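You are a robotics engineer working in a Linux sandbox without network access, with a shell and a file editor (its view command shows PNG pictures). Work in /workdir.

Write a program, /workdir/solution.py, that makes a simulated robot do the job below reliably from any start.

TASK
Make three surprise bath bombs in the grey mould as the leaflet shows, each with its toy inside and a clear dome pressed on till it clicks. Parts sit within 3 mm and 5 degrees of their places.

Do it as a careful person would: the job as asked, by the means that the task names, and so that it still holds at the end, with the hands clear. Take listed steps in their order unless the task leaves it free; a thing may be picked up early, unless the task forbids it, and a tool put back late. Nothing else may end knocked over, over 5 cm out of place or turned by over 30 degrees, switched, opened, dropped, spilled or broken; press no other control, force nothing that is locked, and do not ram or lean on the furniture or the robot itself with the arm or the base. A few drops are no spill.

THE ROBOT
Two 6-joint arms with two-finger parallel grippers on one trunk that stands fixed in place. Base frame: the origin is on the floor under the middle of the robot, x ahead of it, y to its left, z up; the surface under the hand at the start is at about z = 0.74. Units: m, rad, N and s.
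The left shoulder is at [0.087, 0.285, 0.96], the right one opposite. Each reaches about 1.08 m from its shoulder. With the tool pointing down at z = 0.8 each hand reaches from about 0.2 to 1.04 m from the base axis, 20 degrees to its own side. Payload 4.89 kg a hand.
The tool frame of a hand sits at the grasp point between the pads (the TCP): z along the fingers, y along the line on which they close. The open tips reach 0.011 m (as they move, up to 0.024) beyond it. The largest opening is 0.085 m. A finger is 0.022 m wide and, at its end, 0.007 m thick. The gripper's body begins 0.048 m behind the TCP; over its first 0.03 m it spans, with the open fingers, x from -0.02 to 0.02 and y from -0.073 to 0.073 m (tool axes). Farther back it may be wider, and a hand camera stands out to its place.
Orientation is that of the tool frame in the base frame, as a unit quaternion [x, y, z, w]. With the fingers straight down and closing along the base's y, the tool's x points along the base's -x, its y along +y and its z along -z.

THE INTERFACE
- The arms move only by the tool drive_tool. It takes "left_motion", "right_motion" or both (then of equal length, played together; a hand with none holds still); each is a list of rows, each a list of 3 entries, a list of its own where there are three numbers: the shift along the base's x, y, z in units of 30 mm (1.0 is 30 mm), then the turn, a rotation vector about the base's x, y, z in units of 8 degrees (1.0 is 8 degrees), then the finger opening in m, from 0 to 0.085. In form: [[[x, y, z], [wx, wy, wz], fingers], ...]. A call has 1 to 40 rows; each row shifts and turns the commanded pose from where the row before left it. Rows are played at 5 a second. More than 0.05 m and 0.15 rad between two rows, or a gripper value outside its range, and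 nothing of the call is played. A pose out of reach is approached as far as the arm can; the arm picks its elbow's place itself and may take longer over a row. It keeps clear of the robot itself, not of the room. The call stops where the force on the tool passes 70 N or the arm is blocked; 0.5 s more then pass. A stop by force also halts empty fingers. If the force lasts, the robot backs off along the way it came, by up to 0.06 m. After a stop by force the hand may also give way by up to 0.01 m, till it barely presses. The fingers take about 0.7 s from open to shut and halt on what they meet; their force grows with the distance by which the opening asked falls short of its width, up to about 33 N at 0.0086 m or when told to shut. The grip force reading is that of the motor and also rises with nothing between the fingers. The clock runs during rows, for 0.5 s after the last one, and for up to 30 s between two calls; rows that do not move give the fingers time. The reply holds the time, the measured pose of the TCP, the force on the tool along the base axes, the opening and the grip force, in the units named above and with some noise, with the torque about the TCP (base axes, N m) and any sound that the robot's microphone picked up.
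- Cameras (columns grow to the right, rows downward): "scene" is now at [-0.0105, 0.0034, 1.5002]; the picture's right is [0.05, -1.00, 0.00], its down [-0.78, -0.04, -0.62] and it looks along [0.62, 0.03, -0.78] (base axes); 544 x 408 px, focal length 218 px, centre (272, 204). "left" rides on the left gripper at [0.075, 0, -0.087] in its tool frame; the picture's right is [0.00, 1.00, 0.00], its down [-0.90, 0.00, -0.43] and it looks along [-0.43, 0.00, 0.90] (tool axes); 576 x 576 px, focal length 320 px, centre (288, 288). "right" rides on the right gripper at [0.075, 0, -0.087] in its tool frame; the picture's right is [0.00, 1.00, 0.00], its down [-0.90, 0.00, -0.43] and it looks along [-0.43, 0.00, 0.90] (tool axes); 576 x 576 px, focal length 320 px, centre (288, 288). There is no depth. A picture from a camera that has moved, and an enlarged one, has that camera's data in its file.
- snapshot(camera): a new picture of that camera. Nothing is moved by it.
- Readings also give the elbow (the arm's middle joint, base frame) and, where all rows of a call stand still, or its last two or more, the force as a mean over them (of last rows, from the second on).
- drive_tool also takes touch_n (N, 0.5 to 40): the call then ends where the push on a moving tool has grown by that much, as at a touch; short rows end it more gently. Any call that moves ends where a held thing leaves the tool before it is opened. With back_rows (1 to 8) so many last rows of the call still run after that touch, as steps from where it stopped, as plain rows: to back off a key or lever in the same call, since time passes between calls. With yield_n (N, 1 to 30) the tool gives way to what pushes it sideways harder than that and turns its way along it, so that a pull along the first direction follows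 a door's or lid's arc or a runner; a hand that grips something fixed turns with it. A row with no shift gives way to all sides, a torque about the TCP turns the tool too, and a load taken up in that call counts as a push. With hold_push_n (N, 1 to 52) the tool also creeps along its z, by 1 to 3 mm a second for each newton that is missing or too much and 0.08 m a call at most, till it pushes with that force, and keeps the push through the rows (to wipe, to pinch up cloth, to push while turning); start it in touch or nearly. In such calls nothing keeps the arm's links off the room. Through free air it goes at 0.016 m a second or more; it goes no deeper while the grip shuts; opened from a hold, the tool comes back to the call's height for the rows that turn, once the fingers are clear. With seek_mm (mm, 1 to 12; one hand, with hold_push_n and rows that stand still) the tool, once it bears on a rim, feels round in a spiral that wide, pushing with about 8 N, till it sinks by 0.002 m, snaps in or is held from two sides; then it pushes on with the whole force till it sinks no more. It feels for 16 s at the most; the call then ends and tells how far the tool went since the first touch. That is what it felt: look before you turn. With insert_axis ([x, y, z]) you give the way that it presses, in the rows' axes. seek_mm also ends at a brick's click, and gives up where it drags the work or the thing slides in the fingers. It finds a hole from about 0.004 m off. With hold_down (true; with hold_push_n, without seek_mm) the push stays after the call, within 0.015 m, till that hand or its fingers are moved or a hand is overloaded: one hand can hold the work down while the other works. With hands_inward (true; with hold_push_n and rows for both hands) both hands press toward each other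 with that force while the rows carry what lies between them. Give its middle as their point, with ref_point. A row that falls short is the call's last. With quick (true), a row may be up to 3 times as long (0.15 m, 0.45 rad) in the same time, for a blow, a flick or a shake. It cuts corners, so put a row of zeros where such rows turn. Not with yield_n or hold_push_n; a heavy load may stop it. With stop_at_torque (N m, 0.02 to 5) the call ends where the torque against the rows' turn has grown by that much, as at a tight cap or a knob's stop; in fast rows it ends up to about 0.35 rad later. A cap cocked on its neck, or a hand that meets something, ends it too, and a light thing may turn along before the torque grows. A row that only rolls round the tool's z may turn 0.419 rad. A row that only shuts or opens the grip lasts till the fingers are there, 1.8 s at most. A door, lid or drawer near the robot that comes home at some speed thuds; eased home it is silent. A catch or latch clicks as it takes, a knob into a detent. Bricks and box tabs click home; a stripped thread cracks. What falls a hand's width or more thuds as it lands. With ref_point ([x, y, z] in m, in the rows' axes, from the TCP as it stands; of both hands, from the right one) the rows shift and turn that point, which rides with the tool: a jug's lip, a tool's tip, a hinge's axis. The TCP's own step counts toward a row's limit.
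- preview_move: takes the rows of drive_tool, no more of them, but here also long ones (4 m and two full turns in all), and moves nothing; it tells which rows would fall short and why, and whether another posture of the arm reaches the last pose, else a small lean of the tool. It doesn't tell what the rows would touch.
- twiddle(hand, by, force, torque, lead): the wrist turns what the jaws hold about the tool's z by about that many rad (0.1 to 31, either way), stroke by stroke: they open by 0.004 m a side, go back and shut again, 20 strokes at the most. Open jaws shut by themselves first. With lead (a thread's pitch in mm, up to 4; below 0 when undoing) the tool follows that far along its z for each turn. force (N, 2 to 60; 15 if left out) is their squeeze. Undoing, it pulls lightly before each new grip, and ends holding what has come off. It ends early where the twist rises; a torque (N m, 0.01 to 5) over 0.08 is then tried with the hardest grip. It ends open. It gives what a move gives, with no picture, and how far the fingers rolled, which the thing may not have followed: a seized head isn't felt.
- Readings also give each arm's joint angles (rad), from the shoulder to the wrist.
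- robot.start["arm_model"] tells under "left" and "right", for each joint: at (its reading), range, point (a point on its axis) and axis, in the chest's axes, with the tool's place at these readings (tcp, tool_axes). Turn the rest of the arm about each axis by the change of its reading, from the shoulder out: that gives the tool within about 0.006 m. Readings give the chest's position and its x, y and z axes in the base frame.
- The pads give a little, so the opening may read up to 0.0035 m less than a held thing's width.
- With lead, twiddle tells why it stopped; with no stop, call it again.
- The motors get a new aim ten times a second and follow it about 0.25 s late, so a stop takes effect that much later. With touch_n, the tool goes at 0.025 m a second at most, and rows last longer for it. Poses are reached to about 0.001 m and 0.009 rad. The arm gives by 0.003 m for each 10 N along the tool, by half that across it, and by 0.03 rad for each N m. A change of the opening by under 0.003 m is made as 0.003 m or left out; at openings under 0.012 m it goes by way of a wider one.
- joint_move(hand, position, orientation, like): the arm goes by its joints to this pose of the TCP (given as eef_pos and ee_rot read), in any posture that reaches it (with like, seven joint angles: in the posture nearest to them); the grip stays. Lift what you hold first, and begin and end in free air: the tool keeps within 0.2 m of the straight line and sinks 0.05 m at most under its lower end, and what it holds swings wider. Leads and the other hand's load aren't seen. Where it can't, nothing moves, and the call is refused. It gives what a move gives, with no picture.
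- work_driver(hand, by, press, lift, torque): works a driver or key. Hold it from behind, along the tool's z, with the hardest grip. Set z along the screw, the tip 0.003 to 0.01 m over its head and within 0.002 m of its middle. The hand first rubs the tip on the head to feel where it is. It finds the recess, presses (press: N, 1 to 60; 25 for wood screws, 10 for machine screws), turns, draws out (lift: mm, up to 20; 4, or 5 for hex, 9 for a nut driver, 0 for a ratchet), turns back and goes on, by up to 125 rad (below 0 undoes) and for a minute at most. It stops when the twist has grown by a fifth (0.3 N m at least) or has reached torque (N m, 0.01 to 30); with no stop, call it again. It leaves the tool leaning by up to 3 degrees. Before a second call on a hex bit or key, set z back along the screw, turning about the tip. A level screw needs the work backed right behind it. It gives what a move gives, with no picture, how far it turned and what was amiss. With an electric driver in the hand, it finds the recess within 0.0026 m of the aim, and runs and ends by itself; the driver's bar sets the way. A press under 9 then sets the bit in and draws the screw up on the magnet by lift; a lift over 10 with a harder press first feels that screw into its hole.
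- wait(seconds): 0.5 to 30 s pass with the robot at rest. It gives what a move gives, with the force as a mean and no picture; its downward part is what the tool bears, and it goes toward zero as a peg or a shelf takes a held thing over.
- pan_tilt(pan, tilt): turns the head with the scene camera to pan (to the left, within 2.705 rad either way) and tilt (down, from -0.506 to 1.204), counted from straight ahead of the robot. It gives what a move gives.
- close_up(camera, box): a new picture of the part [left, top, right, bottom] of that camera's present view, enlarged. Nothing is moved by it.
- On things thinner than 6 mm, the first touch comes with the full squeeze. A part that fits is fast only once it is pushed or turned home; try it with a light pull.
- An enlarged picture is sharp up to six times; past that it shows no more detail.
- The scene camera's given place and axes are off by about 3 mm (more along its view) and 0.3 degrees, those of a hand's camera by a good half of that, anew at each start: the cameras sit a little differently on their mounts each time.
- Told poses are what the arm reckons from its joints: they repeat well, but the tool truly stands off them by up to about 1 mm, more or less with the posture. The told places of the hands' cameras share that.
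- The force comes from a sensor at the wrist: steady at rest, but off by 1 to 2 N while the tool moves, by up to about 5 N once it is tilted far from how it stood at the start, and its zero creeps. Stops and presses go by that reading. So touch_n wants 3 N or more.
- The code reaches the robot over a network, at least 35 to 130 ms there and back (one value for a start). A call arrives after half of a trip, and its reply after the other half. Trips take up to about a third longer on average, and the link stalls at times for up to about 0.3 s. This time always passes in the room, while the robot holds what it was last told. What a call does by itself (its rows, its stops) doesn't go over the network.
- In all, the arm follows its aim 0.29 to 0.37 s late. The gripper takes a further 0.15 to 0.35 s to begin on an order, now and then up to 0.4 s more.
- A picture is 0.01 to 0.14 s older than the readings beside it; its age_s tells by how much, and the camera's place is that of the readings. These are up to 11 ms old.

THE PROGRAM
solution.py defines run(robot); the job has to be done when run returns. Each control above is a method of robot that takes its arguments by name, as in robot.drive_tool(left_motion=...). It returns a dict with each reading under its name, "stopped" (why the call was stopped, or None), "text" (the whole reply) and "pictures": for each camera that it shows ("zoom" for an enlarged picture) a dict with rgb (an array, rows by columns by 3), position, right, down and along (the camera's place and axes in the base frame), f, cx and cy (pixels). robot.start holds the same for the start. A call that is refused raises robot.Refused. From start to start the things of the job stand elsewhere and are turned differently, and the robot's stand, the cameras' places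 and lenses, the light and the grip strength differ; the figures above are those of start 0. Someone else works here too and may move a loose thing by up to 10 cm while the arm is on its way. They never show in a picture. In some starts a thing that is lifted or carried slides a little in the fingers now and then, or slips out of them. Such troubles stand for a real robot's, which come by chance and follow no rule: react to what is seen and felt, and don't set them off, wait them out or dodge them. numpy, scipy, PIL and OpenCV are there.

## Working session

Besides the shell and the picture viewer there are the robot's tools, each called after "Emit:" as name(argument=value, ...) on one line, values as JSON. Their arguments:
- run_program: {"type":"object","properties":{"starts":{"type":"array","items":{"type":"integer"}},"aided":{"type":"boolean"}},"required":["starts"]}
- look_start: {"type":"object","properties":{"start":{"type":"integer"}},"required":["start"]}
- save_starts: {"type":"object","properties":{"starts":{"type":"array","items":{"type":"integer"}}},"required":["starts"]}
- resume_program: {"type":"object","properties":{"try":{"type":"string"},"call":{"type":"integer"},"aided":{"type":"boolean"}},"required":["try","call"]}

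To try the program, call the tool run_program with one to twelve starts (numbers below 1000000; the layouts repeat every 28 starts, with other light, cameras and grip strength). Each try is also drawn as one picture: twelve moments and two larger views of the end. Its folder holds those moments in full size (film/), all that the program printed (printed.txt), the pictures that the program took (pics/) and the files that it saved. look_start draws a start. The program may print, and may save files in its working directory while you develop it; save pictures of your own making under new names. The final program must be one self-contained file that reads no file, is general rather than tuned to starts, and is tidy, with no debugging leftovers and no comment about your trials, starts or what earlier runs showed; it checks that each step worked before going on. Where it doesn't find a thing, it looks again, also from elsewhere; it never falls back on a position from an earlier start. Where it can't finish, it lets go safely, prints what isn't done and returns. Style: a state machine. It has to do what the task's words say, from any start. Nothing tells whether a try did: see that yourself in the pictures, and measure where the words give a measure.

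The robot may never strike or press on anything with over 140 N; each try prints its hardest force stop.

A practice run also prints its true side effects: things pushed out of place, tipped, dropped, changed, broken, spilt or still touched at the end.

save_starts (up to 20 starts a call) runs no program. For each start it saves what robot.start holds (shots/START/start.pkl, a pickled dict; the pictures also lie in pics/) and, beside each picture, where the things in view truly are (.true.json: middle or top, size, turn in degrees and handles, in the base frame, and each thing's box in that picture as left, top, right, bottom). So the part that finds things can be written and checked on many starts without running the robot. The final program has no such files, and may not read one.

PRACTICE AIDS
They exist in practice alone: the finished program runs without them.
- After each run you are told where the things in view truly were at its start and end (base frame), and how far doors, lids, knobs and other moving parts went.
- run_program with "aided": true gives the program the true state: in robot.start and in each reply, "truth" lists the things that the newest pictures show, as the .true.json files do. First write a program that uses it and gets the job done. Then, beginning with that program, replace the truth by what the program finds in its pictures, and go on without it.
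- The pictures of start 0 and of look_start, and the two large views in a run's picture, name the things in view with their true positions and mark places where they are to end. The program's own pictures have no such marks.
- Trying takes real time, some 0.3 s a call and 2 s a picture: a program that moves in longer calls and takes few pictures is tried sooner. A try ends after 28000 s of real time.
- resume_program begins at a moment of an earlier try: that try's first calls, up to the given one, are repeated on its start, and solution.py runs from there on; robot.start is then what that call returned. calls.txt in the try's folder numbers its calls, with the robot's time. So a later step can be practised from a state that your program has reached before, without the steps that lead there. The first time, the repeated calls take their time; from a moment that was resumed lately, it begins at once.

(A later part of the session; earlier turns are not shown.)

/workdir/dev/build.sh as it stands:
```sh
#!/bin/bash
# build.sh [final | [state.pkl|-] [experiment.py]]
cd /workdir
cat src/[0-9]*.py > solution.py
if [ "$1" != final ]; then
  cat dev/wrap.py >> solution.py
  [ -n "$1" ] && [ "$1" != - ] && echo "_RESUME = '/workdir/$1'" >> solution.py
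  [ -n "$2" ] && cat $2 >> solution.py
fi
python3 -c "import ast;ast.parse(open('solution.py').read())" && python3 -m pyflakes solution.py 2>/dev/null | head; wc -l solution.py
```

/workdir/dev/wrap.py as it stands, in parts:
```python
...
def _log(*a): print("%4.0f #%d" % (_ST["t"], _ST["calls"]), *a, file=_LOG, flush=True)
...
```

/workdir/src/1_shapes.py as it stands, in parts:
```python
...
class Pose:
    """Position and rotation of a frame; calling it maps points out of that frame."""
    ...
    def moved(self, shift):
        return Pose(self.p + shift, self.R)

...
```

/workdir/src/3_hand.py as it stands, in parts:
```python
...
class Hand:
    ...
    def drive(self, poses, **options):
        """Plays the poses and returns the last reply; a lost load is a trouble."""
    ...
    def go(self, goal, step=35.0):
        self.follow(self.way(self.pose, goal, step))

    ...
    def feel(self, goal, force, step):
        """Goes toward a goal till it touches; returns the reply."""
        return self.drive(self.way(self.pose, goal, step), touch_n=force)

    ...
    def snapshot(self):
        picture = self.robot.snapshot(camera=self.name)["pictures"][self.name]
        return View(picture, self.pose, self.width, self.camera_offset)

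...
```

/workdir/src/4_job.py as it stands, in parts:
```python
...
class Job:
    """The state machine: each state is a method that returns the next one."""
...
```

```bash
cd /workdir; cat runs/021*/log.txt | cut -c1-220 | head -230
```

```text
 602 #327 LOCATE dome for the pink cup w 85.2
 610 #331    fit f001 Round [ 704.9 -444.2  748.8] t0.3 y0.9 s0.92 err [-2.1 -0.3  1.3] true t0 y-171.0
 610 #331 APPROACH dome for the pink cup w 85.2
 615 #335    fit f002 Round [ 705.4 -443.9  747.5] t0.0 y0.9 s0.84 err [-1.6  0.1  0. ] true t0 y-171.0
 615 #335 GRASP dome for the pink cup w 85.2
 615 #335    tool [ 705.4 -443.9  779.5] lean 0 roll 0 open 69 width 55 room 0.0 
 626 #340 AIM dome for the pink cup w 54.4
 632 #342    fit f003 Mould [671.7 -52.6 740. ] t0.0 y81.3 s0.92 err [-1.3  0.4 -0.2] true t0 y82.0
 632 #343    fit f004 Round [ 680.6 -118.2  812.3] t0.6 y36.3 s0.75 err [-1.4 -0.5 -0.2] true t0 y-140.0
 632 #343    fit f005 Round [ 675.9 -118.5  813. ] t14.7 y36.0 s0.45 err [ 0.3  0.7 -0.4] true t0 y-140.0
 632 #343    fit f006 Round [ 682.  -117.5  813.1] t20.7 y36.8 s0.50 err [-8.2 -3.2 -1.1] true t0 y-140.0
 632 #343    fit f007 Round [ 680.6 -118.2  812.2] t0.7 y36.2 s0.76 err [-1.4 -0.5 -0.3] true t0 y-140.0
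 632 #343    fit f008 Round [ 679.9 -118.5  810.2] t14.4 y36.6 s0.48 err [ 3.9  1.7 -3.1] true t0 y-140.0
 632 #343    fit f009 Round [ 684.  -117.   807.1] t20.1 y36.7 s0.25 err [-6.1 -2.3 -6.9] true t0 y-140.0
 632 #343    fit f010 Round [ 683.3 -117.3  810.1] t2.4 y36.2 s0.66 err [ 2.4  0.6 -2.5] true t0 y-140.0
 632 #343    fit f011 Round [ 679.3 -118.9  810.4] t16.3 y36.7 s0.43 err [ 4.   1.7 -3.1] true t0 y-140.0
 632 #343    fit f012 Round [ 686.  -117.3  803.8] t20.9 y36.2 s0.44 err [ -4.4  -2.7 -10.4] true t0 y-140.0
 632 #343    fit f013 Round [ 680.4 -118.3  812.5] t0.5 y36.4 s0.75 err [-1.6 -0.5  0. ] true t0 y-140.0
 632 #343    fit f014 Round [ 653.2 -130.9  771.5] t0.0 y51.3 s0.81 err [-1.8  0.1  0.5] true t0 y-42.0
 632 #343 SET_IN dome for the pink cup w 54.1
 632 #343    goal [ 654.4 -130.9  782.8] lean 0.3 held [ 0.5  0.6 31.3] planned [ 0.   0.  31.9]
 638 #345    drive [ 654.8 -130.9  792.2] F [0.0, -0.4, 0.2] w 54.7  
 641 #346    drive [ 655.  -131.2  784.2] F [0.1, -0.5, 1.2] w 55.3 stopped in row 16 (right hand): the force on the tool changed by as much as was asked; the commanded pose now  
 645 #348 CHECK dome for the pink cup w 67.7
 649 #351    fit f015 Mould [671.  -52.6 740. ] t0.0 y81.4 s0.93 err [-2.   0.4 -0.2] true t0 y82.0
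 649 #352    fit f016 Round [ 653.6 -131.1  751.7] t4.1 y52.0 s0.85 err [ 0.2 -0.3 -0.8] true t0 y-140.0
 649 #352 PRINT    off [2.  0.5 0.2] 0.0 4.1 0.85
 649 #352 PRINT dome for the pink cup: it does not sit right
 649 #352 RECOVER dome for the pink cup w 85.2
 649 #352 LOCATE dome for the pink cup w 85.2
 655 #356    fit f017 Round [ 653.4 -130.9  754.2] t0.4 y1.4 s0.90 err [-1.5 -1.   1.7] true t0 y-140.0
 655 #356 APPROACH dome for the pink cup w 85.2
 658 #360    fit f018 Round [ 653.9 -130.6  752.8] t0.0 y1.4 s0.88 err [-1.1 -0.6  0.3] true t0 y-140.0
 658 #360 GRASP dome for the pink cup w 85.2
 658 #360    tool [ 653.9 -130.6  784.7] lean 0 roll -43 open 69 width 55 room 7.0 
 669 #365 AIM dome for the pink cup w 55.9
 673 #367    fit f019 Mould [671.7 -52.4 740. ] t0.0 y81.3 s0.94 err [-1.3  0.6 -0.2] true t0 y82.0
 673 #368    fit f020 Round [ 679.9 -119.3  814.6] t0.6 y51.2 s0.94 err [-1.9 -0.3  2.1] true t1 y-91.0
 673 #368    fit f021 Round [ 680.6 -119.1  813.3] t0.5 y51.1 s0.74 err [-1.6 -0.3  0.8] true t1 y-91.0
 673 #368    fit f022 Round [ 653.3 -130.8  771.5] t0.0 y51.3 s0.82 err [-1.7  0.2  0.5] true t0 y-42.0
 673 #368 SET_IN dome for the pink cup w 55.9
 673 #368    goal [ 653.8 -131.1  784.2] lean 0.9 held [-0.5  0.6 32.7] planned [ 0.   0.  31.9]
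 678 #370    drive [ 653.8 -132.1  792.8] F [-0.1, -0.2, 0.2] w 55.9  
 681 #371    drive [ 653.9 -131.   786.3] F [0.1, -0.2, 1.2] w 55.9 stopped in row 14 (right hand): the force on the tool changed by as much as was asked; the commanded pose now  
 685 #373 CHECK dome for the pink cup w 67.2
 688 #376    fit f023 Mould [670.9 -52.7 740. ] t0.0 y81.4 s0.93 err [-2.1  0.3 -0.2] true t0 y82.0
 688 #377    fit f024 Round [ 653.3 -131.1  751.8] t4.3 y51.6 s0.88 err [ 0.1 -0.3 -0.8] true t0 y-90.0
 688 #377 PRINT    off [2.  0.6 0.2] 0.0 4.3 0.88
 688 #377 PRINT dome for the pink cup: it does not sit right
 688 #377 RECOVER dome for the pink cup w 85.2
 688 #377 LOCATE dome for the pink cup w 85.2
 695 #381    fit f025 Round [ 653.3 -130.9  754.3] t0.4 y4.6 s0.92 err [-1.5 -1.   1.8] true t0 y-90.0
 695 #381 APPROACH dome for the pink cup w 85.2
 698 #385    fit f026 Round [ 653.8 -130.5  752.9] t0.0 y4.6 s0.84 err [-1.2 -0.5  0.4] true t0 y-90.0
 698 #385 GRASP dome for the pink cup w 85.2
 698 #385    tool [ 653.8 -130.5  784.9] lean 0 roll -25 open 63 width 55 room 5.8 
 710 #390 AIM dome for the pink cup w 55.6
 712 #392    fit f027 Mould [671.7 -52.6 740. ] t0.0 y81.3 s0.90 err [-1.3  0.4 -0.2] true t0 y82.0
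 712 #393    fit f028 Round [ 681.2 -120.3  815.1] t0.5 y36.2 s0.94 err [-1.7 -1.1  1.6] true t1 y-58.0
 712 #393    fit f029 Round [ 681.9 -120.   813.8] t0.7 y36.6 s0.73 err [-1.4 -1.1  0.3] true t1 y-58.0
 712 #393    fit f030 Round [ 653.3 -131.   771.5] t0.0 y51.3 s0.79 err [-1.7  0.   0.5] true t0 y-42.0
 712 #393 SET_IN dome for the pink cup w 55.6
 712 #393    goal [ 653.9 -130.9  783.2] lean 0.9 held [-0.2  0.1 31.7] planned [ 0.   0.  31.9]
 718 #395    drive [ 654.3 -130.2  792.1] F [0.4, -0.1, -0.2] w 55.6  
 720 #396    drive [ 654.4 -130.3  789.6] F [0.4, -0.1, 0.5] w 55.6 stopped in row 8 (right hand): the force on the tool changed by as much as was asked; the commanded pose now l 
 722 #398    drive [ 654.3 -131.2  791.5] F [0.4, 0.4, -0.2] w 55.6  
 724 #399    drive [ 655.6 -130.9  788.6] F [0.3, -0.1, 0.5] w 55.6 stopped in row 10 (right hand): the force on the tool changed by as much as was asked; the commanded pose now  
 727 #401    drive [ 654.5 -130.   792.4] F [0.5, -0.1, -0.5] w 55.6  
 728 #402    drive [ 654.3 -129.9  790.5] F [0.7, -0.1, 0.4] w 55.6 stopped in row 7 (right hand): the force on the tool changed by as much as was asked; the commanded pose now l 
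 731 #404    drive [ 653.4 -129.9  792.2] F [0.6, 0.0, -0.3] w 55.6  
 732 #405    drive [ 652.9 -130.   790.7] F [0.0, 0.1, 0.8] w 55.6 stopped in row 6 (right hand): the force on the tool changed by as much as was asked; the commanded pose now l 
 734 #407    drive [ 652.9 -131.   791.5] F [0.6, 0.4, -0.4] w 55.6  
 736 #408    drive [ 653.1 -130.9  790.7] F [0.4, -0.1, 0.3] w 55.6 stopped in row 6 (right hand): the force on the tool changed by as much as was asked; the commanded pose now l 
 738 #410    drive [ 653.  -132.9  792.3] F [0.1, -0.1, -0.2] w 55.6  
 740 #411    drive [ 653.2 -132.   790.6] F [0.3, 0.6, 0.2] w 55.6 stopped in row 5 (right hand): the force on the tool changed by as much as was asked; the commanded pose now l 
 742 #413    drive [ 654.2 -132.   792.8] F [0.6, -0.6, -0.3] w 55.6  
 744 #414    drive [ 654.2 -132.3  790.6] F [0.0, 0.2, 0.1] w 55.6 stopped in row 7 (right hand): the force on the tool changed by as much as was asked; the commanded pose now l 
 746 #416    drive [ 656.4 -131.2  792.7] F [0.1, -0.5, -0.5] w 55.6  
 749 #417    drive [ 656.7 -131.7  788.7] F [0.1, -0.1, -0.3] w 55.3 stopped in row 10 (right hand): the force on the tool changed by as much as was asked; the commanded pose now  
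 751 #419    drive [ 655.8 -129.2  792.8] F [0.9, -0.5, -0.1] w 55.3  
 754 #420    drive [ 655.6 -129.5  789.5] F [1.0, 0.1, 0.3] w 55.3 stopped in row 11 (right hand): the force on the tool changed by as much as was asked; the commanded pose now  
 756 #422    drive [ 655.7 -128.4  792.3] F [0.6, -1.0, -0.5] w 55.3  
 758 #423    drive [ 655.7 -128.5  790.1] F [0.6, -0.3, 0.0] w 55.3 stopped in row 9 (right hand): the force on the tool changed by as much as was asked; the commanded pose now l 
 760 #425    drive [ 653.9 -128.2  792. ] F [0.9, -2.5, 0.0] w 55.3  
 762 #426    drive [ 653.9 -128.2  790.3] F [0.4, -0.4, 0.4] w 55.3 stopped in row 7 (right hand): the force on the tool changed by as much as was asked; the commanded pose now l 
 764 #428    drive [ 652.6 -128.7  792.1] F [1.0, -0.8, -0.8] w 55.3  
 766 #429    drive [ 652.6 -128.7  790.3] F [0.8, 0.1, 0.0] w 55.3 stopped in row 7 (right hand): the force on the tool changed by as much as was asked; the commanded pose now l 
 768 #431    drive [ 652.  -129.4  791.9] F [1.7, -0.7, 0.0] w 55.3  
 770 #432    drive [ 652.  -129.   790.5] F [1.5, -0.3, 0.3] w 55.3 stopped in row 6 (right hand): the force on the tool changed by as much as was asked; the commanded pose now l 
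 772 #434    drive [ 651.  -131.   792.5] F [2.0, 0.3, -0.6] w 55.3  
 774 #435    drive [ 651.2 -131.   790.4] F [0.4, -0.7, -0.1] w 55.3 stopped in row 7 (right hand): the force on the tool changed by as much as was asked; the commanded pose now l 
 776 #437    drive [ 651.5 -132.1  792.2] F [0.3, 0.0, -0.8] w 55.3  
 778 #438    drive [ 651.6 -131.9  790.3] F [0.3, 0.0, -0.1] w 55.3 stopped in row 7 (right hand): the force on the tool changed by as much as was asked; the commanded pose now l 
 781 #440    drive [ 652.5 -133.9  792.3] F [0.9, 0.1, -0.9] w 55.3  
 783 #441    drive [ 652.5 -133.9  790.3] F [0.5, 0.0, 0.3] w 55.3 stopped in row 7 (right hand): the force on the tool changed by as much as was asked; the commanded pose now l 
 785 #443    drive [ 653.7 -133.   791.9] F [0.8, -0.5, -0.6] w 55.3  
 786 #444    drive [ 653.7 -133.3  790.2] F [0.4, -0.4, -0.4] w 55.3 stopped in row 5 (right hand): the force on the tool changed by as much as was asked; the commanded pose now l 
 788 #446    drive [ 654.1 -133.3  791.7] F [0.1, -0.2, -0.5] w 55.3  
 790 #447    drive [ 654.8 -133.3  789.8] F [0.1, -0.5, 0.1] w 55.3 stopped in row 6 (right hand): the force on the tool changed by as much as was asked; the commanded pose now l 
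 792 #449    drive [ 656.2 -132.3  791.5] F [0.6, -0.1, -0.9] w 55.3  
 795 #450    drive [ 656.  -132.6  789.3] F [0.7, -0.1, 0.5] w 55.3 stopped in row 9 (right hand): the force on the tool changed by as much as was asked; the commanded pose now l 
 796 #451 PRINT dome for the pink cup: it does not go in
 796 #451 RECOVER dome for the pink cup w 55.3
 796 #451 PUT_DOWN dome for the pink cup w 55.3
 802 #454    drive [ 585.9 -252.5  784.2] F [0.5, -0.4, -0.3] w 55.3  
 804 #455    drive [ 585.7 -252.5  779.8] F [0.6, -0.4, 0.1] w 55.3 stopped in row 9 (right hand): the force on the tool changed by as much as was asked; the commanded pose now l 
 808 #457 LOCATE dome for the pink cup w 67.7
 816 #462    fit f031 Round [ 585.2 -251.9  748.5] t0.1 y-1.8 s0.92 err [-1.9  0.1  1. ] true t0 y-63.0
 816 #462 APPROACH dome for the pink cup w 85.2
 820 #466    fit f032 Round [ 585.3 -251.9  747.5] t0.0 y-1.8 s0.81 err [-1.7  0.1  0. ] true t0 y-63.0
 820 #466 GRASP dome for the pink cup w 85.2
 820 #466    tool [ 585.3 -251.9  779.5] lean 0 roll -5 open 69 width 55 room 0.0 
 831 #471 AIM dome for the pink cup w 54.7
 835 #473    fit f033 Mould [671.8 -52.6 740. ] t0.0 y81.2 s0.88 err [-1.2 -0.6 -0.2] true t0 y81.0
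 835 #474    fit f034 Round [ 683.3 -120.   812.8] t0.3 y20.7 s0.65 err [-0.8 -0.9  0.3] true t1 y-40.0
 835 #474    fit f035 Round [ 678.9 -120.2  813. ] t17.0 y20.7 s0.40 err [ 2.1  0.5 -0.6] true t1 y-40.0
 835 #474    fit f036 Round [ 685.4 -118.8  811.7] t19.6 y21.1 s0.41 err [-6.5 -3.1 -2.3] true t1 y-40.0
 835 #474    fit f037 Round [ 683.4 -120.   812.7] t0.2 y22.3 s0.66 err [-0.7 -0.9  0.2] true t1 y-40.0
 835 #474    fit f038 Round [ 682.9 -120.1  810.4] t15.8 y21.2 s0.47 err [ 5.3  1.6 -3. ] true t1 y-40.0
 835 #474    fit f039 Round [ 686.9 -118.8  807.5] t17.1 y21.5 s0.37 err [-4.2 -2.1 -6.1] true t1 y-40.0
 835 #474    fit f040 Round [ 686.8 -118.9  809.2] t1.0 y21.3 s0.59 err [ 3.2 -0.1 -3.3] true t1 y-40.0
 835 #474    fit f041 Round [ 681.9 -120.5  811.1] t16.2 y21.6 s0.39 err [ 4.4  1.2 -2.4] true t1 y-40.0
 835 #474    fit f042 Round [ 688.4 -119.2  805.1] t20.2 y21.4 s0.39 err [-3.8 -3.3 -8.9] true t1 y-40.0
 835 #474    fit f043 Round [ 683.2 -120.   813. ] t0.3 y21.4 s0.66 err [-0.9 -1.   0.5] true t1 y-40.0
 835 #474    fit f044 Round [ 654.6 -132.6  771.5] t0.0 y51.2 s0.79 err [-1.4 -0.6  0.5] true t0 y-45.0
 835 #474 SET_IN dome for the pink cup w 54.7
 835 #474    goal [ 653.4 -131.2  784.5] lean 0.2 held [-0.6  0.3 33. ] planned [ 0.   0.  31.9]
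 841 #476    drive [ 652.7 -131.1  793.1] F [0.9, -0.5, 0.1] w 54.7  
 845 #477    drive [ 653.2 -131.1  785.8] F [0.4, -0.4, 1.0] w 56.4 stopped in row 16 (right hand): the force on the tool changed by as much as was asked; the commanded pose now  
 848 #479 CHECK dome for the pink cup w 67.7
 852 #482    fit f045 Mould [670.7 -52.6 740. ] t0.0 y81.4 s0.95 err [-2.3 -0.6 -0.2] true t0 y81.0
 852 #483    fit f046 Round [ 652.8 -131.   751.8] t4.5 y51.5 s0.89 err [-0.3 -0.3 -0.8] true t0 y-40.0
 852 #483 PRINT    off [2.  0.5 0.2] 0.0 4.5 0.89
 852 #483 PRINT dome for the pink cup: it does not sit right
 852 #483 RECOVER dome for the pink cup w 85.2
 852 #483 LOCATE dome for the pink cup w 85.2
 859 #487    fit f047 Round [ 653.  -130.8  754.3] t0.4 y1.6 s0.91 err [-1.8 -0.9  1.8] true t0 y-40.0
 859 #487 APPROACH dome for the pink cup w 85.2
 862 #491    fit f048 Round [ 653.4 -130.5  753. ] t0.0 y1.6 s0.80 err [-1.6 -0.5  0.5] true t0 y-40.0
 862 #491 GRASP dome for the pink cup w 85.2
 862 #491    tool [ 653.4 -130.5  784.9] lean 0 roll -28 open 63 width 55 room 5.9 
 874 #496 AIM dome for the pink cup w 56.4
 876 #498    fit f049 Mould [671.7 -52.5 740. ] t0.0 y81.2 s0.90 err [-1.3 -0.5 -0.2] true t0 y81.0
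 876 #499    fit f050 Round [ 680.2 -119.7  814.4] t0.5 y35.8 s0.95 err [-2.  -0.7  1.9] true t1 y-6.0
 876 #499    fit f051 Round [ 681.  -119.5  813. ] t1.6 y36.0 s0.73 err [-1.8 -0.6  0.5] true t1 y-6.0
 876 #499    fit f052 Round [ 653.2 -130.4  771.5] t0.0 y51.2 s0.83 err [-0.8 -0.4  0.5] true t0 y-44.0
 876 #499 SET_IN dome for the pink cup w 56.4
 876 #499    goal [ 654.  -130.7  783. ] lean 1.4 held [-0.4  0.2 31.5] planned [ 0.   0.  31.9]
 882 #501    drive [ 653.9 -130.8  791.7] F [0.8, -0.2, -0.5] w 56.4  
 885 #502    drive [ 654.  -130.7  785.3] F [0.0, -0.5, 1.1] w 56.4 stopped in row 14 (right hand): the force on the tool changed by as much as was asked; the commanded pose now  
 888 #504 CHECK dome for the pink cup w 67.7
 892 #507    fit f053 Mould [670.7 -52.2 740. ] t0.0 y81.4 s0.95 err [-2.3 -0.2 -0.2] true t0 y81.0
 892 #508    fit f054 Round [ 653.  -130.7  751.8] t4.3 y53.6 s0.83 err [-0.2  0.1 -0.8] true t0 y-5.0
 892 #508 PRINT    off [2.  0.5 0.2] 0.0 4.3 0.83
 892 #508 PRINT dome for the pink cup: it does not sit right
 892 #508 RECOVER dome for the pink cup w 85.2
 892 #508 LOCATE dome for the pink cup w 85.2
 899 #512    fit f055 Round [ 653.  -130.5  754.3] t0.4 y3.4 s0.91 err [-1.8 -0.6  1.8] true t0 y-5.0
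 899 #512 APPROACH dome for the pink cup w 85.2
 902 #516    fit f056 Round [ 653.7 -130.2  752.9] t0.0 y3.4 s0.88 err [-1.3 -0.2  0.4] true t0 y-5.0
 902 #516 GRASP dome for the pink cup w 85.2
 902 #516    tool [ 653.7 -130.2  784.8] lean 0 roll -56 open 69 width 55 room 7.4 
 913 #521 AIM dome for the pink cup w 55.9
 917 #523    fit f057 Mould [671.7 -52.5 740. ] t0.0 y81.3 s0.88 err [-1.3 -0.5 -0.2] true t0 y81.0
 917 #524    fit f058 Round [ 681.  -119.3  815.2] t0.2 y66.1 s0.96 err [-2.1 -1.4  1.6] true t0 y58.0
 917 #524    fit f059 Round [ 681.7 -119.   813.8] t1.3 y66.5 s0.73 err [-1.8 -1.3  0.3] true t0 y58.0
 917 #524    fit f060 Round [ 653.1 -130.5  771.5] t0.0 y51.3 s0.85 err [-0.9 -0.5  0.5] true t0 y-44.0
 917 #524 SET_IN dome for the pink cup w 55.9
 917 #524    goal [ 653.3 -130.9  783.6] lean 1.1 held [-1.   0.  32.1] planned [ 0.   0.  31.9]
 922 #526    drive [ 653.6 -131.1  792.7] F [0.5, -0.2, -0.2] w 55.9  
 926 #527    drive [ 653.6 -131.1  785.5] F [0.8, -0.4, 0.9] w 55.9 stopped in row 16 (right hand): the force on the tool changed by as much as was asked; the commanded pose now  
 930 #529 CHECK dome for the pink cup w 67.2
 933 #532    fit f061 Mould [670.7 -52.3 740. ] t0.0 y81.4 s0.94 err [-2.3 -0.4 -0.2] true t0 y81.0
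 933 #533    fit f062 Round [ 653.2 -130.7  751.7] t4.1 y52.1 s0.87 err [-0.2  0.1 -0.9] true t0 y59.0
 933 #533 PRINT    off [2.  0.6 0.2] 0.0 4.1 0.87
 933 #533 PRINT dome for the pink cup: it does not sit right
 933 #533 RECOVER dome for the pink cup w 85.2
 933 #533 LOCATE dome for the pink cup w 85.2
 940 #537    fit f063 Round [ 653.3 -130.4  754.5] t0.4 y3.1 s0.90 err [-1.5 -0.5  2. ] true t0 y59.0
 940 #537 APPROACH dome for the pink cup w 85.2
 943 #541    fit f064 Round [ 653.6 -130.5  753.4] t0.0 y3.1 s0.82 err [-1.4 -0.5  0.9] true t0 y59.0
 943 #541 GRASP dome for the pink cup w 85.2
 943 #541    tool [ 653.6 -130.5  785.3] lean 0 roll -26 open 63 width 55 room 5.6 
 955 #546 AIM dome for the pink cup w 55.6
 958 #548    fit f065 Mould [671.6 -52.4 740. ] t0.0 y81.3 s0.89 err [-1.4 -0.4 -0.2] true t0 y81.0
 958 #549    fit f066 Round [ 680.5 -120.1  814.8] t0.3 y36.0 s0.95 err [-1.5 -1.   2.3] true t0 y92.0
 958 #549    fit f067 Round [ 681.1 -119.9  813.6] t0.8 y36.2 s0.74 err [-1.3 -0.9  1.1] true t0 y92.0
 958 #549    fit f068 Round [ 653.1 -130.3  771.5] t0.0 y51.3 s0.85 err [-0.9 -0.3  0.5] true t0 y-44.0
 958 #549 SET_IN dome for the pink cup w 55.6
 958 #549    goal [ 654.1 -130.6  784.1] lean 0.9 held [-0.   0.3 32.6] planned [ 0.   0.  31.9]
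 963 #551    drive [ 654.6 -130.   793.2] F [0.5, -0.1, 0.0] w 55.6  
 965 #552    drive [ 654.9 -129.8  791.1] F [0.7, -0.6, 0.8] w 55.6 stopped in row 8 (right hand): the force on the tool changed by as much as was asked; the commanded pose now l 
 967 #554    drive [ 655.6 -130.1  792.9] F [0.4, -0.3, -0.4] w 55.6  
 970 #555    drive [ 655.8 -130.3  790.2] F [0.4, -0.3, -0.1] w 55.6 stopped in row 9 (right hand): the force on the tool changed by as much as was asked; the commanded pose now l 
 972 #557    drive [ 654.7 -128.7  793.3] F [0.8, -0.2, -0.6] w 55.6  
 974 #558    drive [ 654.4 -128.7  791.2] F [0.8, 0.3, 1.0] w 55.6 stopped in row 7 (right hand): the force on the tool changed by as much as was asked; the commanded pose now l 
 976 #560    drive [ 653.4 -129.9  793.1] F [0.8, -0.5, -0.4] w 55.6  
 978 #561    drive [ 653.1 -129.7  791.6] F [0.7, -0.4, 0.6] w 55.6 stopped in row 6 (right hand): the force on the tool changed by as much as was asked; the commanded pose now l 
 980 #563    drive [ 652.9 -130.8  792.6] F [0.9, 0.1, -0.6] w 55.6  
 982 #564    drive [ 653.  -130.8  791.7] F [0.4, -0.2, 0.2] w 55.6 stopped in row 6 (right hand): the force on the tool changed by as much as was asked; the commanded pose now l 
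 984 #566    drive [ 652.9 -131.8  792.6] F [1.0, -0.3, -0.5] w 55.6  
 985 #567    drive [ 652.8 -131.7  791.9] F [0.8, -0.3, 0.5] w 55.6 stopped in row 4 (right hand): the force on the tool changed by as much as was asked; the commanded pose now l 
 987 #569    drive [ 654.5 -131.9  793.4] F [0.6, -0.4, -0.7] w 55.6  
 989 #570    drive [ 654.3 -131.9  791.4] F [0.9, -0.4, 0.7] w 55.6 stopped in row 7 (right hand): the force on the tool changed by as much as was asked; the commanded pose now l 
 991 #572    drive [ 656.4 -130.1  793.5] F [-0.1, -0.7, -0.7] w 55.6  
 994 #573    drive [ 656.9 -130.1  790.5] F [0.5, 0.0, 0.5] w 55.6 stopped in row 8 (right hand): the force on the tool changed by as much as was asked; the commanded pose now l 
 996 #575    drive [ 656.9 -130.   792.5] F [0.3, -0.4, -0.3] w 55.6  
 998 #576    drive [ 656.7 -130.   790.4] F [0.5, 0.0, 0.8] w 55.6 stopped in row 8 (right hand): the force on the tool changed by as much as was asked; the commanded pose now l 
1000 #578    drive [ 654.9 -127.8  793.4] F [0.7, -1.4, -0.3] w 55.6  
1002 #579    drive [ 654.8 -128.2  791.5] F [0.6, -0.3, 0.1] w 55.6 stopped in row 7 (right hand): the force on the tool changed by as much as was asked; the commanded pose now l 
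1004 #581    drive [ 653.7 -128.   793.5] F [0.9, -0.5, 0.0] w 55.6  
1006 #582    drive [ 653.6 -128.   791.5] F [1.0, -0.2, 0.7] w 55.6 stopped in row 6 (right hand): the force on the tool changed by as much as was asked; the commanded pose now l 
1008 #584    drive [ 652.3 -128.9  792.5] F [0.7, -0.4, 0.1] w 55.6  
1010 #585    drive [ 652.7 -128.9  791.8] F [0.6, -0.6, 0.6] w 55.6 stopped in row 6 (right hand): the force on the tool changed by as much as was asked; the commanded pose now l 
1012 #587    drive [ 652.8 -128.7  792.4] F [0.4, -0.7, -0.4] w 55.6  
1014 #588    drive [ 651.9 -129.   791.8] F [0.7, -0.5, 0.8] w 55.6 stopped in row 6 (right hand): the force on the tool changed by as much as was asked; the commanded pose now l 
1016 #590    drive [ 651.1 -130.9  792.9] F [0.9, 0.1, -0.3] w 55.6  
1018 #591    drive [ 651.2 -130.4  791.5] F [0.6, -0.6, 0.5] w 55.6 stopped in row 6 (right hand): the force on the tool changed by as much as was asked; the commanded pose now l 
1020 #593    drive [ 652.1 -132.8  792.4] F [0.8, -0.1, -0.3] w 55.6  
1021 #594    drive [ 652.  -132.7  791.9] F [0.4, -0.1, 0.3] w 55.6 stopped in row 6 (right hand): the force on the tool changed by as much as was asked; the commanded pose now l 
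1024 #596    drive [ 652.8 -132.4  792.6] F [0.9, -0.3, -0.6] w 55.6  
1025 #597    drive [ 652.8 -132.4  791.7] F [0.7, -0.2, 0.7] w 55.6 stopped in row 7 (right hand): the force on the tool changed by as much as was asked; the commanded pose now l 
1028 #599    drive [ 653.7 -133.3  792.6] F [0.5, -0.2, -0.1] w 55.6  
1029 #600    drive [ 653.9 -133.5  791.7] F [0.8, -0.3, 0.6] w 55.6 stopped in row 6 (right hand): the force on the tool changed by as much as was asked; the commanded pose now l 
1032 #602    drive [ 655.5 -133.5  792.5] F [0.6, 0.2, -0.4] w 55.6  
1033 #603    drive [ 655.7 -133.4  791.5] F [1.0, -0.4, -0.2] w 55.6 stopped in row 6 (right hand): the force on the tool changed by as much as was asked; the commanded pose now l 
1036 #605    drive [ 656.6 -131.5  793.3] F [1.1, -0.3, -0.5] w 55.6  
1037 #606    drive [ 656.5 -131.6  790.8] F [1.1, -0.4, 0.6] w 55.6 stopped in row 7 (right hand): the force on the tool changed by as much as was asked; the commanded pose now l 
1038 #607 PRINT dome for the pink cup: it does not go in
1038 #607 RECOVER dome for the pink cup w 55.6
```

```bash
cd /workdir; cat > dev/e5.py <<'EOF'
def _set_in(self, tool, opening):
    hand = self.hand
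    hand.go(Pose((*tool.p[:2], hand.pose.p[2]), tool.R), 20)
    for off in [(1.5,0),(0,1.5),(-1.5,0),(0,-1.5),(2,2),(-2,2),(0,0),(-2.5,-2),(0,0)]:
        goal = tool.moved((*off, 0))
        _log("TRY", off, goal.p)
        hand.feel(goal.moved(Z * 9), 6, 4)
        hand.feel(goal.moved(-Z * 1.5), 3, 0.7)
        if hand.pose.p[2] - goal.p[2] > 3.8:
            r = hand.drive([hand.pose], hold_push_n=8, seek_mm=4)
            _log("SEEK", hand.pose.p - tool.p, r["text"][:600].replace("\n", " | "))
        else: _log("IN", hand.pose.p - tool.p)
        hand.go(Pose((*hand.pose.p[:2], tool.p[2] + 14), tool.R), 3)
        hand.snapshot()
        _log([(t["name"], t["centre"], t.get("tilt"), t.get("yaw")) for t in _ST["truth"] if "mould" in t["name"]], hand.pose.p)
    return None
Job.set_in = _set_in
EOF
dev/build.sh runs/018_start7/state_326.pkl dev/e5.py
```

```text
1618 solution.py
```

Emit:
resume_program(try="018_start7", call=326, aided=true)

```text
start 7: the program ran to its end; ended at 742 s after 60 calls; force stops 0; side effects: bomb dome2 is still touched; picture: runs/022_start7/film.png
truly, at the start (base frame, m): three cup mould middle [0.673, -0.053, 0.749], turned 82.0 degrees; lower shell middle [0.576, 0.15, 0.761], turned -103.0 degrees; tiny toy duck middle [0.587, -0.361, 0.758], turned 134.0 degrees; upper shell middle [0.683, 0.22, 0.759], turned -19.0 degrees; lower shell middle [0.625, 0.32, 0.761], turned -90.0 degrees; tiny toy fish middle [0.603, -0.308, 0.758], turned 10.0 degrees; upper shell middle [0.715, 0.15, 0.759], turned -90.0 degrees; lower shell middle [0.592, 0.232, 0.761], turned 167.0 degrees; tiny toy frog middle [0.561, -0.284, 0.758], turned 114.0 degrees; upper shell middle [0.727, 0.306, 0.759], turned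 -144.0 degrees; mould dome middle [0.676, -0.243, 0.773], turned -39.0 degrees; mould dome middle [0.672, -0.341, 0.773], turned -51.0 degrees; mould dome middle [0.707, -0.444, 0.773], turned -171.0 degrees; shell board middle [0.67, 0.235, 0.744], turned -90.0 degrees; kitchen scale tare button middle [0.817, 0.34, 0.759], slid to -0.0 (shut 0.0, open 0.002); kitchen scale middle [0.903, 0.395, 0.749], turned -90.0 degrees
truly, at the end (base frame, m): three cup mould middle [0.673, -0.051, 0.749], turned 81.0 degrees; lower shell middle [0.653, -0.131, 0.761], turned -129.0 degrees; upper shell middle [0.653, -0.131, 0.783], turned -44.0 degrees; lower shell middle [0.669, -0.05, 0.761], turned -100.0 degrees; upper shell middle [0.669, -0.051, 0.783], turned -94.0 degrees; lower shell middle [0.681, 0.029, 0.761], turned 141.0 degrees; upper shell middle [0.682, 0.03, 0.783], turned -175.0 degrees; mould dome middle [0.676, -0.243, 0.773], turned -39.0 degrees; mould dome middle [0.655, -0.131, 0.794], turned -138.0 degrees; leaflet middle [0.882, -0.06, 0.873], turned -90.0 degrees; toy and dome board middle [0.656, -0.354, 0.744], turned -92.0 degrees; strip and cover board middle [0.72, -0.322, 0.558], turned -90.0 degrees; shell board middle [0.67, 0.235, 0.744], turned -90.0 degrees; measuring jug middle [0.865, -0.475, 0.812], turned -90.0 degrees; fizzer board middle [0.72, 0.202, 0.554], turned -90.0 degrees
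truly, parts that move: kitchen scale tare button slides from 0 (shut) to 2 (open) mm: -0 at the start, -0 to -0 on the way, -0 at the end
real 161 s
```

```bash
cd /workdir; grep -A200 SET_IN runs/022*/log.txt | cut -c1-700 | head -80;  grep -A200 TRY runs/022*/log.txt | cut -c1-800 | head -80
```

```text
 634 #344 TRY (1.5, 0) [ 656.7 -130.5  783.7]
 637 #345    drive [ 656.3 -130.6  792.4] F [0.2, 0.3, -0.2] w 54.4  
 640 #346    drive [ 656.2 -130.9  784.9] F [-0.2, -0.3, 0.5] w 55.9 stopped in row 14 (right hand): the force on the tool changed by as much as was asked; the commanded pose now  
 640 #346 IN [ 1.  -0.4  1.2]
 642 #348 [('three cup mould', [0.673, -0.052, 0.749], 0, 82.0), ('mould dome', [0.676, -0.243, 0.773], 0, -39.0), ('mould dome', [0.672, -0.341, 0.773], 0, -51.0), ('mould dome', [0.656, -0.13, 0.791], 1, -135.0)] [ 656.5 -130.8  797.6]
 642 #348 TRY (0, 1.5) [ 655.2 -129.   783.7]
 644 #349    drive [ 655.3 -129.4  792.3] F [0.5, -0.3, 0.2] w 55.9  
 646 #350    drive [ 655.4 -129.3  789.5] F [0.1, 0.1, 0.5] w 55.9 stopped in row 9 (right hand): the force on the tool changed by as much as was asked; the commanded pose now l 
 663 #351 SEEK [-5.3  2.6  0.8] time_s: 663.4 | left_eef_pos: [0.4001, 0.4792, 1.0304] | left_ee_rot: [0.002, 1.0, 0.002, 0.001] | left_contact_force: [-0.4, 0.0, 0.0] | left_mean force: [-0.36, -0.04, -0.15] | left_ft_torque: [0.01, -0.04, 0.01] | left_width: 0.0852 | left_grasp_force: 0.1 | left_joint angles: [-0.569, -0.401, 0.0, 2.176, 1.777, 1.573, -0.572] | left_elbow: [-0.0759, 0.3241, 1.3511] | right_eef_pos: [0.6499, -0.1279, 0.7845] | right_ee_rot: [-0.186, 0.982, -0.001, -0.008] | right_contact_force: [-3.9, -6.9, 8.7] | right_mean force: [-0.54, -0.99, 7.67] | right_ft_torque: [-0.03, 0.05, 0.0] | right_width: 0.0559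 | right_grasp_force: 18.4 | r
 665 #353 [('three cup mould', [0.669, -0.049, 0.749], 0, 80.0), ('mould dome', [0.676, -0.243, 0.773], 0, -39.0), ('mould dome', [0.672, -0.341, 0.773], 0, -51.0), ('mould dome', [0.65, -0.126, 0.788], 0, -135.0)] [ 650.4 -125.7  793.8]
 665 #353 TRY (-1.5, 0) [ 653.7 -130.5  783.7]
 666 #354    drive [ 653.  -130.3  792.6] F [-1.3, 2.0, 0.3] w 55.9  
 669 #355    drive [ 653.2 -130.6  789.4] F [-0.4, 0.1, 1.1] w 55.9 stopped in row 9 (right hand): the force on the tool changed by as much as was asked; the commanded pose now l 
 674 #356    drive [ 649.8 -130.7  783.9] F [-0.4, -0.2, 1.4] w 55.9 stopped in row 2 (right hand): it sank and bears again, or is held from two sides; the commanded pose is now t 
 674 #356 SEEK [-5.4 -0.2  0.2] time_s: 674.4 | left_eef_pos: [0.4003, 0.4793, 1.0303] | left_ee_rot: [0.002, 1.0, 0.002, 0.001] | left_contact_force: [0.0, 0.0, -0.1] | left_mean force: [-0.27, -0.12, -0.15] | left_ft_torque: [0.0, 0.02, 0.0] | left_width: 0.0852 | left_grasp_force: 0.1 | left_joint angles: [-0.569, -0.401, 0.0, 2.176, 1.777, 1.573, -0.572] | left_elbow: [-0.0761, 0.324, 1.3511] | right_eef_pos: [0.6498, -0.1307, 0.7839] | right_ee_rot: [-0.183, 0.983, -0.004, -0.007] | right_contact_force: [-0.4, -0.2, 1.4] | right_mean force: [-0.58, 0.5, 7.04] | right_ft_torque: [-0.08, 0.06, -0.01] | right_width: 0.0559 | right_grasp_force: 17.3 | right
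 676 #358 [('three cup mould', [0.669, -0.052, 0.749], 0, 80.0), ('mould dome', [0.676, -0.243, 0.773], 0, -39.0), ('mould dome', [0.672, -0.341, 0.773], 0, -51.0), ('mould dome', [0.65, -0.13, 0.792], 0, -135.0)] [ 650.  -130.7  797.6]
 676 #358 TRY (0, -1.5) [ 655.2 -132.   783.7]
 678 #359    drive [ 655.1 -131.8  792.7] F [-2.0, -0.2, 0.3] w 55.9  
 680 #360    drive [ 654.9 -132.1  788.6] F [0.1, -0.1, 0.8] w 55.9 stopped in row 8 (right hand): the force on the tool changed by as much as was asked; the commanded pose now l 
 697 #361 SEEK [-6.1 -5.7 -0.6] time_s: 697.1 | left_eef_pos: [0.4003, 0.4792, 1.0303] | left_ee_rot: [0.002, 1.0, 0.002, 0.001] | left_contact_force: [0.4, 0.5, 0.0] | left_mean force: [0.01, 0.11, 0.0] | left_ft_torque: [-0.07, 0.09, 0.01] | left_width: 0.0852 | left_grasp_force: 0.0 | left_joint angles: [-0.571, -0.401, 0.0, 2.176, 1.777, 1.573, -0.572] | left_elbow: [-0.076, 0.3238, 1.3511] | right_eef_pos: [0.6491, -0.1362, 0.7831] | right_ee_rot: [-0.181, 0.984, -0.006, -0.003] | right_contact_force: [4.2, -6.4, 9.0] | right_mean force: [0.13, -0.38, 7.58] | right_ft_torque: [-0.09, 0.06, 0.0] | right_width: 0.0559 | right_grasp_force: 17.0 | right_joi
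 699 #363 [('three cup mould', [0.667, -0.057, 0.749], 0, 79.0), ('mould dome', [0.676, -0.243, 0.773], 0, -39.0), ('mould dome', [0.672, -0.341, 0.773], 0, -51.0), ('mould dome', [0.646, -0.133, 0.789], 1, -137.0)] [ 646.  -133.6  793.5]
 699 #363 TRY (2, 2) [ 657.2 -128.5  783.7]
 701 #364    drive [ 657.  -129.1  792.3] F [-2.3, -2.8, 0.7] w 55.9  
 702 #365    drive [ 657.5 -128.5  791.3] F [0.0, -0.4, -0.4] w 55.9 stopped in row 4 (right hand): the force on the tool changed by as much as was asked; the commanded pose now l 
 708 #366    drive [ 654.2 -130.   783.1] F [0.2, -0.9, 1.2] w 55.9 stopped in row 2 (right hand): it sank and bears again, or is held from two sides; the commanded pose is now t 
 708 #366 SEEK [-1.   0.5 -0.6] time_s: 707.5 | left_eef_pos: [0.4003, 0.4793, 1.0302] | left_ee_rot: [0.002, 1.0, 0.002, 0.001] | left_contact_force: [0.4, 0.6, -0.2] | left_mean force: [0.13, 0.46, -0.11] | left_ft_torque: [-0.08, 0.08, 0.01] | left_width: 0.0852 | left_grasp_force: 0.1 | left_joint angles: [-0.569, -0.401, 0.0, 2.176, 1.777, 1.573, -0.572] | left_elbow: [-0.0762, 0.324, 1.351] | right_eef_pos: [0.6542, -0.13, 0.7831] | right_ee_rot: [-0.185, 0.983, 0.001, -0.005] | right_contact_force: [0.2, -0.9, 1.2] | right_mean force: [-1.42, -0.82, 6.64] | right_ft_torque: [0.08, 0.05, -0.02] | right_width: 0.0559 | right_grasp_force: 16.9 | right_jo
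 709 #368 [('three cup mould', [0.673, -0.052, 0.749], 0, 81.0), ('mould dome', [0.676, -0.243, 0.773], 0, -39.0), ('mould dome', [0.672, -0.341, 0.773], 0, -51.0), ('mould dome', [0.655, -0.13, 0.792], 1, -137.0)] [ 654.8 -130.   796.8]
 709 #368 TRY (-2, 2) [ 653.2 -128.5  783.7]
 711 #369    drive [ 652.9 -128.6  793.4] F [0.7, 0.0, 0.1] w 55.9  
 713 #370    drive [ 653.3 -128.5  788.1] F [-0.1, 0.0, 0.7] w 55.9 stopped in row 11 (right hand): the force on the tool changed by as much as was asked; the commanded pose now  
 718 #371    drive [ 654.6 -130.   782.8] F [0.3, 0.5, 0.5] w 55.6 stopped in row 2 (right hand): it sank and bears again, or is held from two sides; the commanded pose is now t 
 718 #371 SEEK [-0.6  0.5 -0.9] time_s: 718.1 | left_eef_pos: [0.4003, 0.4793, 1.0302] | left_ee_rot: [0.002, 1.0, 0.002, 0.001] | left_contact_force: [0.1, 0.3, -0.3] | left_mean force: [0.19, 0.45, -0.11] | left_ft_torque: [-0.04, 0.04, 0.01] | left_width: 0.0852 | left_grasp_force: 0.0 | left_joint angles: [-0.569, -0.401, 0.0, 2.176, 1.777, 1.573, -0.572] | left_elbow: [-0.0761, 0.325, 1.351] | right_eef_pos: [0.6546, -0.13, 0.7828] | right_ee_rot: [-0.186, 0.983, 0.003, -0.007] | right_contact_force: [0.3, 0.5, 0.5] | right_mean force: [-1.28, -1.0, 6.86] | right_ft_torque: [-0.06, 0.05, 0.01] | right_width: 0.0556 | right_grasp_force: 16.7 | right_join
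 720 #373 [('three cup mould', [0.673, -0.051, 0.749], 0, 81.0), ('mould dome', [0.676, -0.243, 0.773], 0, -39.0), ('mould dome', [0.672, -0.341, 0.773], 0, -51.0), ('mould dome', [0.654, -0.13, 0.793], 1, -138.0)] [ 654.7 -129.8  797.2]
 720 #373 TRY (0, 0) [ 655.2 -130.5  783.7]
 721 #374    drive [ 655.6 -130.9  793.2] F [0.1, 0.2, -0.1] w 55.6  
 724 #375    drive [ 655.5 -131.   787.5] F [0.3, -0.3, 0.7] w 55.6 stopped in row 10 (right hand): the force on the tool changed by as much as was asked; the commanded pose now  
 728 #376    drive [ 654.8 -129.6  782.2] F [0.6, -0.3, 0.3] w 55.6 stopped in row 2 (right hand): it sank and bears again, or is held from two sides; the commanded pose is now t 
 728 #376 SEEK [-0.4  0.9 -1.5] time_s: 727.7 | left_eef_pos: [0.4004, 0.4793, 1.0302] | left_ee_rot: [0.002, 1.0, 0.002, 0.001] | left_contact_force: [0.3, 0.3, -0.1] | left_mean force: [0.19, 0.4, -0.15] | left_ft_torque: [-0.03, 0.05, 0.0] | left_width: 0.0852 | left_grasp_force: 0.0 | left_joint angles: [-0.569, -0.401, 0.0, 2.176, 1.777, 1.573, -0.572] | left_elbow: [-0.0761, 0.325, 1.351] | right_eef_pos: [0.6548, -0.1296, 0.7822] | right_ee_rot: [-0.186, 0.983, -0.001, -0.003] | right_contact_force: [0.6, -0.3, 0.3] | right_mean force: [0.06, -0.82, 6.76] | right_ft_torque: [-0.04, 0.11, 0.0] | right_width: 0.0556 | right_grasp_force: 16.6 | right_joi
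 730 #378 [('three cup mould', [0.673, -0.051, 0.749], 0, 81.0), ('mould dome', [0.676, -0.243, 0.773], 0, -39.0), ('mould dome', [0.672, -0.341, 0.773], 0, -51.0), ('mould dome', [0.654, -0.129, 0.794], 0, -138.0)] [ 655.  -129.4  797.9]
 730 #378 TRY (-2.5, -2) [ 652.7 -132.5  783.7]
 731 #379    drive [ 652.6 -132.   792.5] F [1.3, 1.5, 0.3] w 55.6  
 734 #380    drive [ 652.8 -132.2  787.1] F [1.2, 0.4, 0.5] w 55.6 stopped in row 12 (right hand): the force on the tool changed by as much as was asked; the commanded pose now  
 734 #380 IN [-2.4 -1.7  3.4]
 736 #382 [('three cup mould', [0.673, -0.051, 0.749], 0, 81.0), ('mould dome', [0.676, -0.243, 0.773], 0, -39.0), ('mould dome', [0.672, -0.341, 0.773], 0, -51.0), ('mould dome', [0.652, -0.132, 0.794], 1, -138.0)] [ 653.  -132.1  797.6]
 736 #382 TRY (0, 0) [ 655.2 -130.5  783.7]
 737 #383    drive [ 654.3 -131.1  792. ] F [0.2, -0.1, 0.0] w 55.6  
 740 #384    drive [ 655.5 -130.9  786.9] F [0.6, 0.0, 0.0] w 55.6 stopped in row 12 (right hand): the force on the tool changed by as much as was asked; the commanded pose now  
 740 #384 IN [ 0.3 -0.4  3.2]
 742 #386 [('three cup mould', [0.673, -0.051, 0.749], 0, 81.0), ('mould dome', [0.676, -0.243, 0.773], 0, -39.0), ('mould dome', [0.672, -0.341, 0.773], 0, -51.0), ('mould dome', [0.655, -0.131, 0.794], 0, -138.0)] [ 655.9 -130.8  797.5]
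```

```bash
cd /workdir; cat dev/sheet.py dev/lib.py dev/t_dome.py; python3 dev/sheet.py 2 900 runs/021_start7/f016_check.jpg runs/021_start7/f020_aim.jpg runs/021_start7/f002_approach.jpg runs/021_start7/f021_aim.jpg
```

```text
import sys,pickle,numpy as np,cv2
from PIL import Image, ImageDraw
def load(f):
    if f.endswith('.pkl'): return pickle.load(open(f,'rb'))['pic']['rgb']
    return np.array(Image.open(f).convert('RGB'))
def sheet(ims,cols,size,out='/tmp/a.png',names=None):
    rows=(len(ims)+cols-1)//cols
    W=Image.new('RGB',(cols*size,rows*size))
    for i,a in enumerate(ims):
        im=Image.fromarray(np.ascontiguousarray(a)); s=size/max(im.size)
        im=im.resize((int(im.size[0]*s),int(im.size[1]*s)),Image.LANCZOS)
        if names: ImageDraw.Draw(im).text((3,3),names[i],fill=(255,255,0))
        W.paste(im,((i%cols)*size,(i//cols)*size))
    W.save(out)
if __name__=='__main__':
    fs=sys.argv[3:]
    sheet([load(f) for f in fs],int(sys.argv[1]),int(sys.argv[2]),names=[f.split('/')[-1] for f in fs])
import sys,pickle,glob,time,json,os
sys.path.insert(0,'/workdir/dev')
from sheet import sheet
exec(compile(''.join(open(f).read() for f in sorted(glob.glob('/workdir/src/[0-9]*.py'))),'/tmp/all.py','exec'))
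open('/tmp/all.py','w').write(''.join(open(f).read() for f in sorted(glob.glob('/workdir/src/[0-9]*.py'))))
np.set_printoptions(precision=2,suppress=True,linewidth=170)
STARTS=(0,1,3,4,5,6,7,8,9,10,11,12)
def data(s): return pickle.load(open(f'/workdir/data/{s}.pkl','rb'))
def mkview(p,offset=np.zeros(3),mask=True):
    r=p['r']; h=p['hand']; tool=Pose(np.array(r[h+'_eef_pos'])*1000,Rotation.from_quat(r[h+'_ee_rot']).as_matrix())
    return View(p['pic'],tool,r[h+'_width']*1000 if mask else None,offset)
def draw(view,shape,pose,screens=(),im=None,scale=1,colour=(255,0,255)):
    if im is None: im=cv2.resize(np.uint8(view.rgb*255*(0.6+0.4*view.clear[...,None])),None,fx=scale,fy=scale)
    P,_=view.outline(shape,pose,screens)
    for p in (view.project(P)+.5)*scale-.5 if len(P) else []: cv2.circle(im,(int(p[0]*16),int(p[1]*16)),24,colour,-1,cv2.LINE_AA,4)
    return im
from lib import *
OFF=pickle.load(open('/workdir/data/off.pkl','rb'))
def study(sh,key,rim):
  R=[]
  for s in STARTS:
    D=data(s)
    for p in D['pics']:
        t=p['thing']
        if p['tag']=='close' and key in t['name'] and t['tilt']<1:
            v=mkview(p,OFF[s,p['hand']]); c=np.array(t['centre'])*1000
            z=747.5 if c[2]-sh.centre[2]>744 else 740
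            a=Pose((c[0],c[1],z+.5)); pose=slide_onto(sh,a,[v],5); pose=Pose(v.eye+(pose.p-v.eye)*(a.p[2]-v.eye[2])/(pose.p[2]-v.eye[2]))
            f=refine(sh,pose,[v],(4,4,.01,.01,.01,.01),(1.5,1,1,1))
            if f.support<.4: continue
            P,N=v.outline(sh,f.pose); o,su=v.edges(P,N,1.0); L=f.pose.local(P); sg=np.sign((N[:,:2]*L[:,:2]).sum(1))
            R.append(np.c_[norm(L[:,:2]),L[:,2],o*sg,su,(L[:,:2]@unit((v.eye-f.pose.p)[:2]))/norm(L[:,:2])])
  R=np.concatenate(R); R=R[R[:,3]>.5]; import collections; G=collections.defaultdict(list)
  for r in R: G[(round(r[1]/3)*3,round(r[0]/2)*2,int(np.sign(r[4]) if abs(r[4])>.5 else 0))].append(r[2])
  print(key,' '.join('z%d r%d %s: %.2f (%d);'%(*k[:2],'FSN'[k[2]+1],np.median(G[k]),len(G[k])) for k in sorted(G) if len(G[k])>40))
study(DOME,'dome',1); study(LOWER,'lower',0); study(UPPER,'upper',0)
print([t['size'] for t in data(0)['things']])
```

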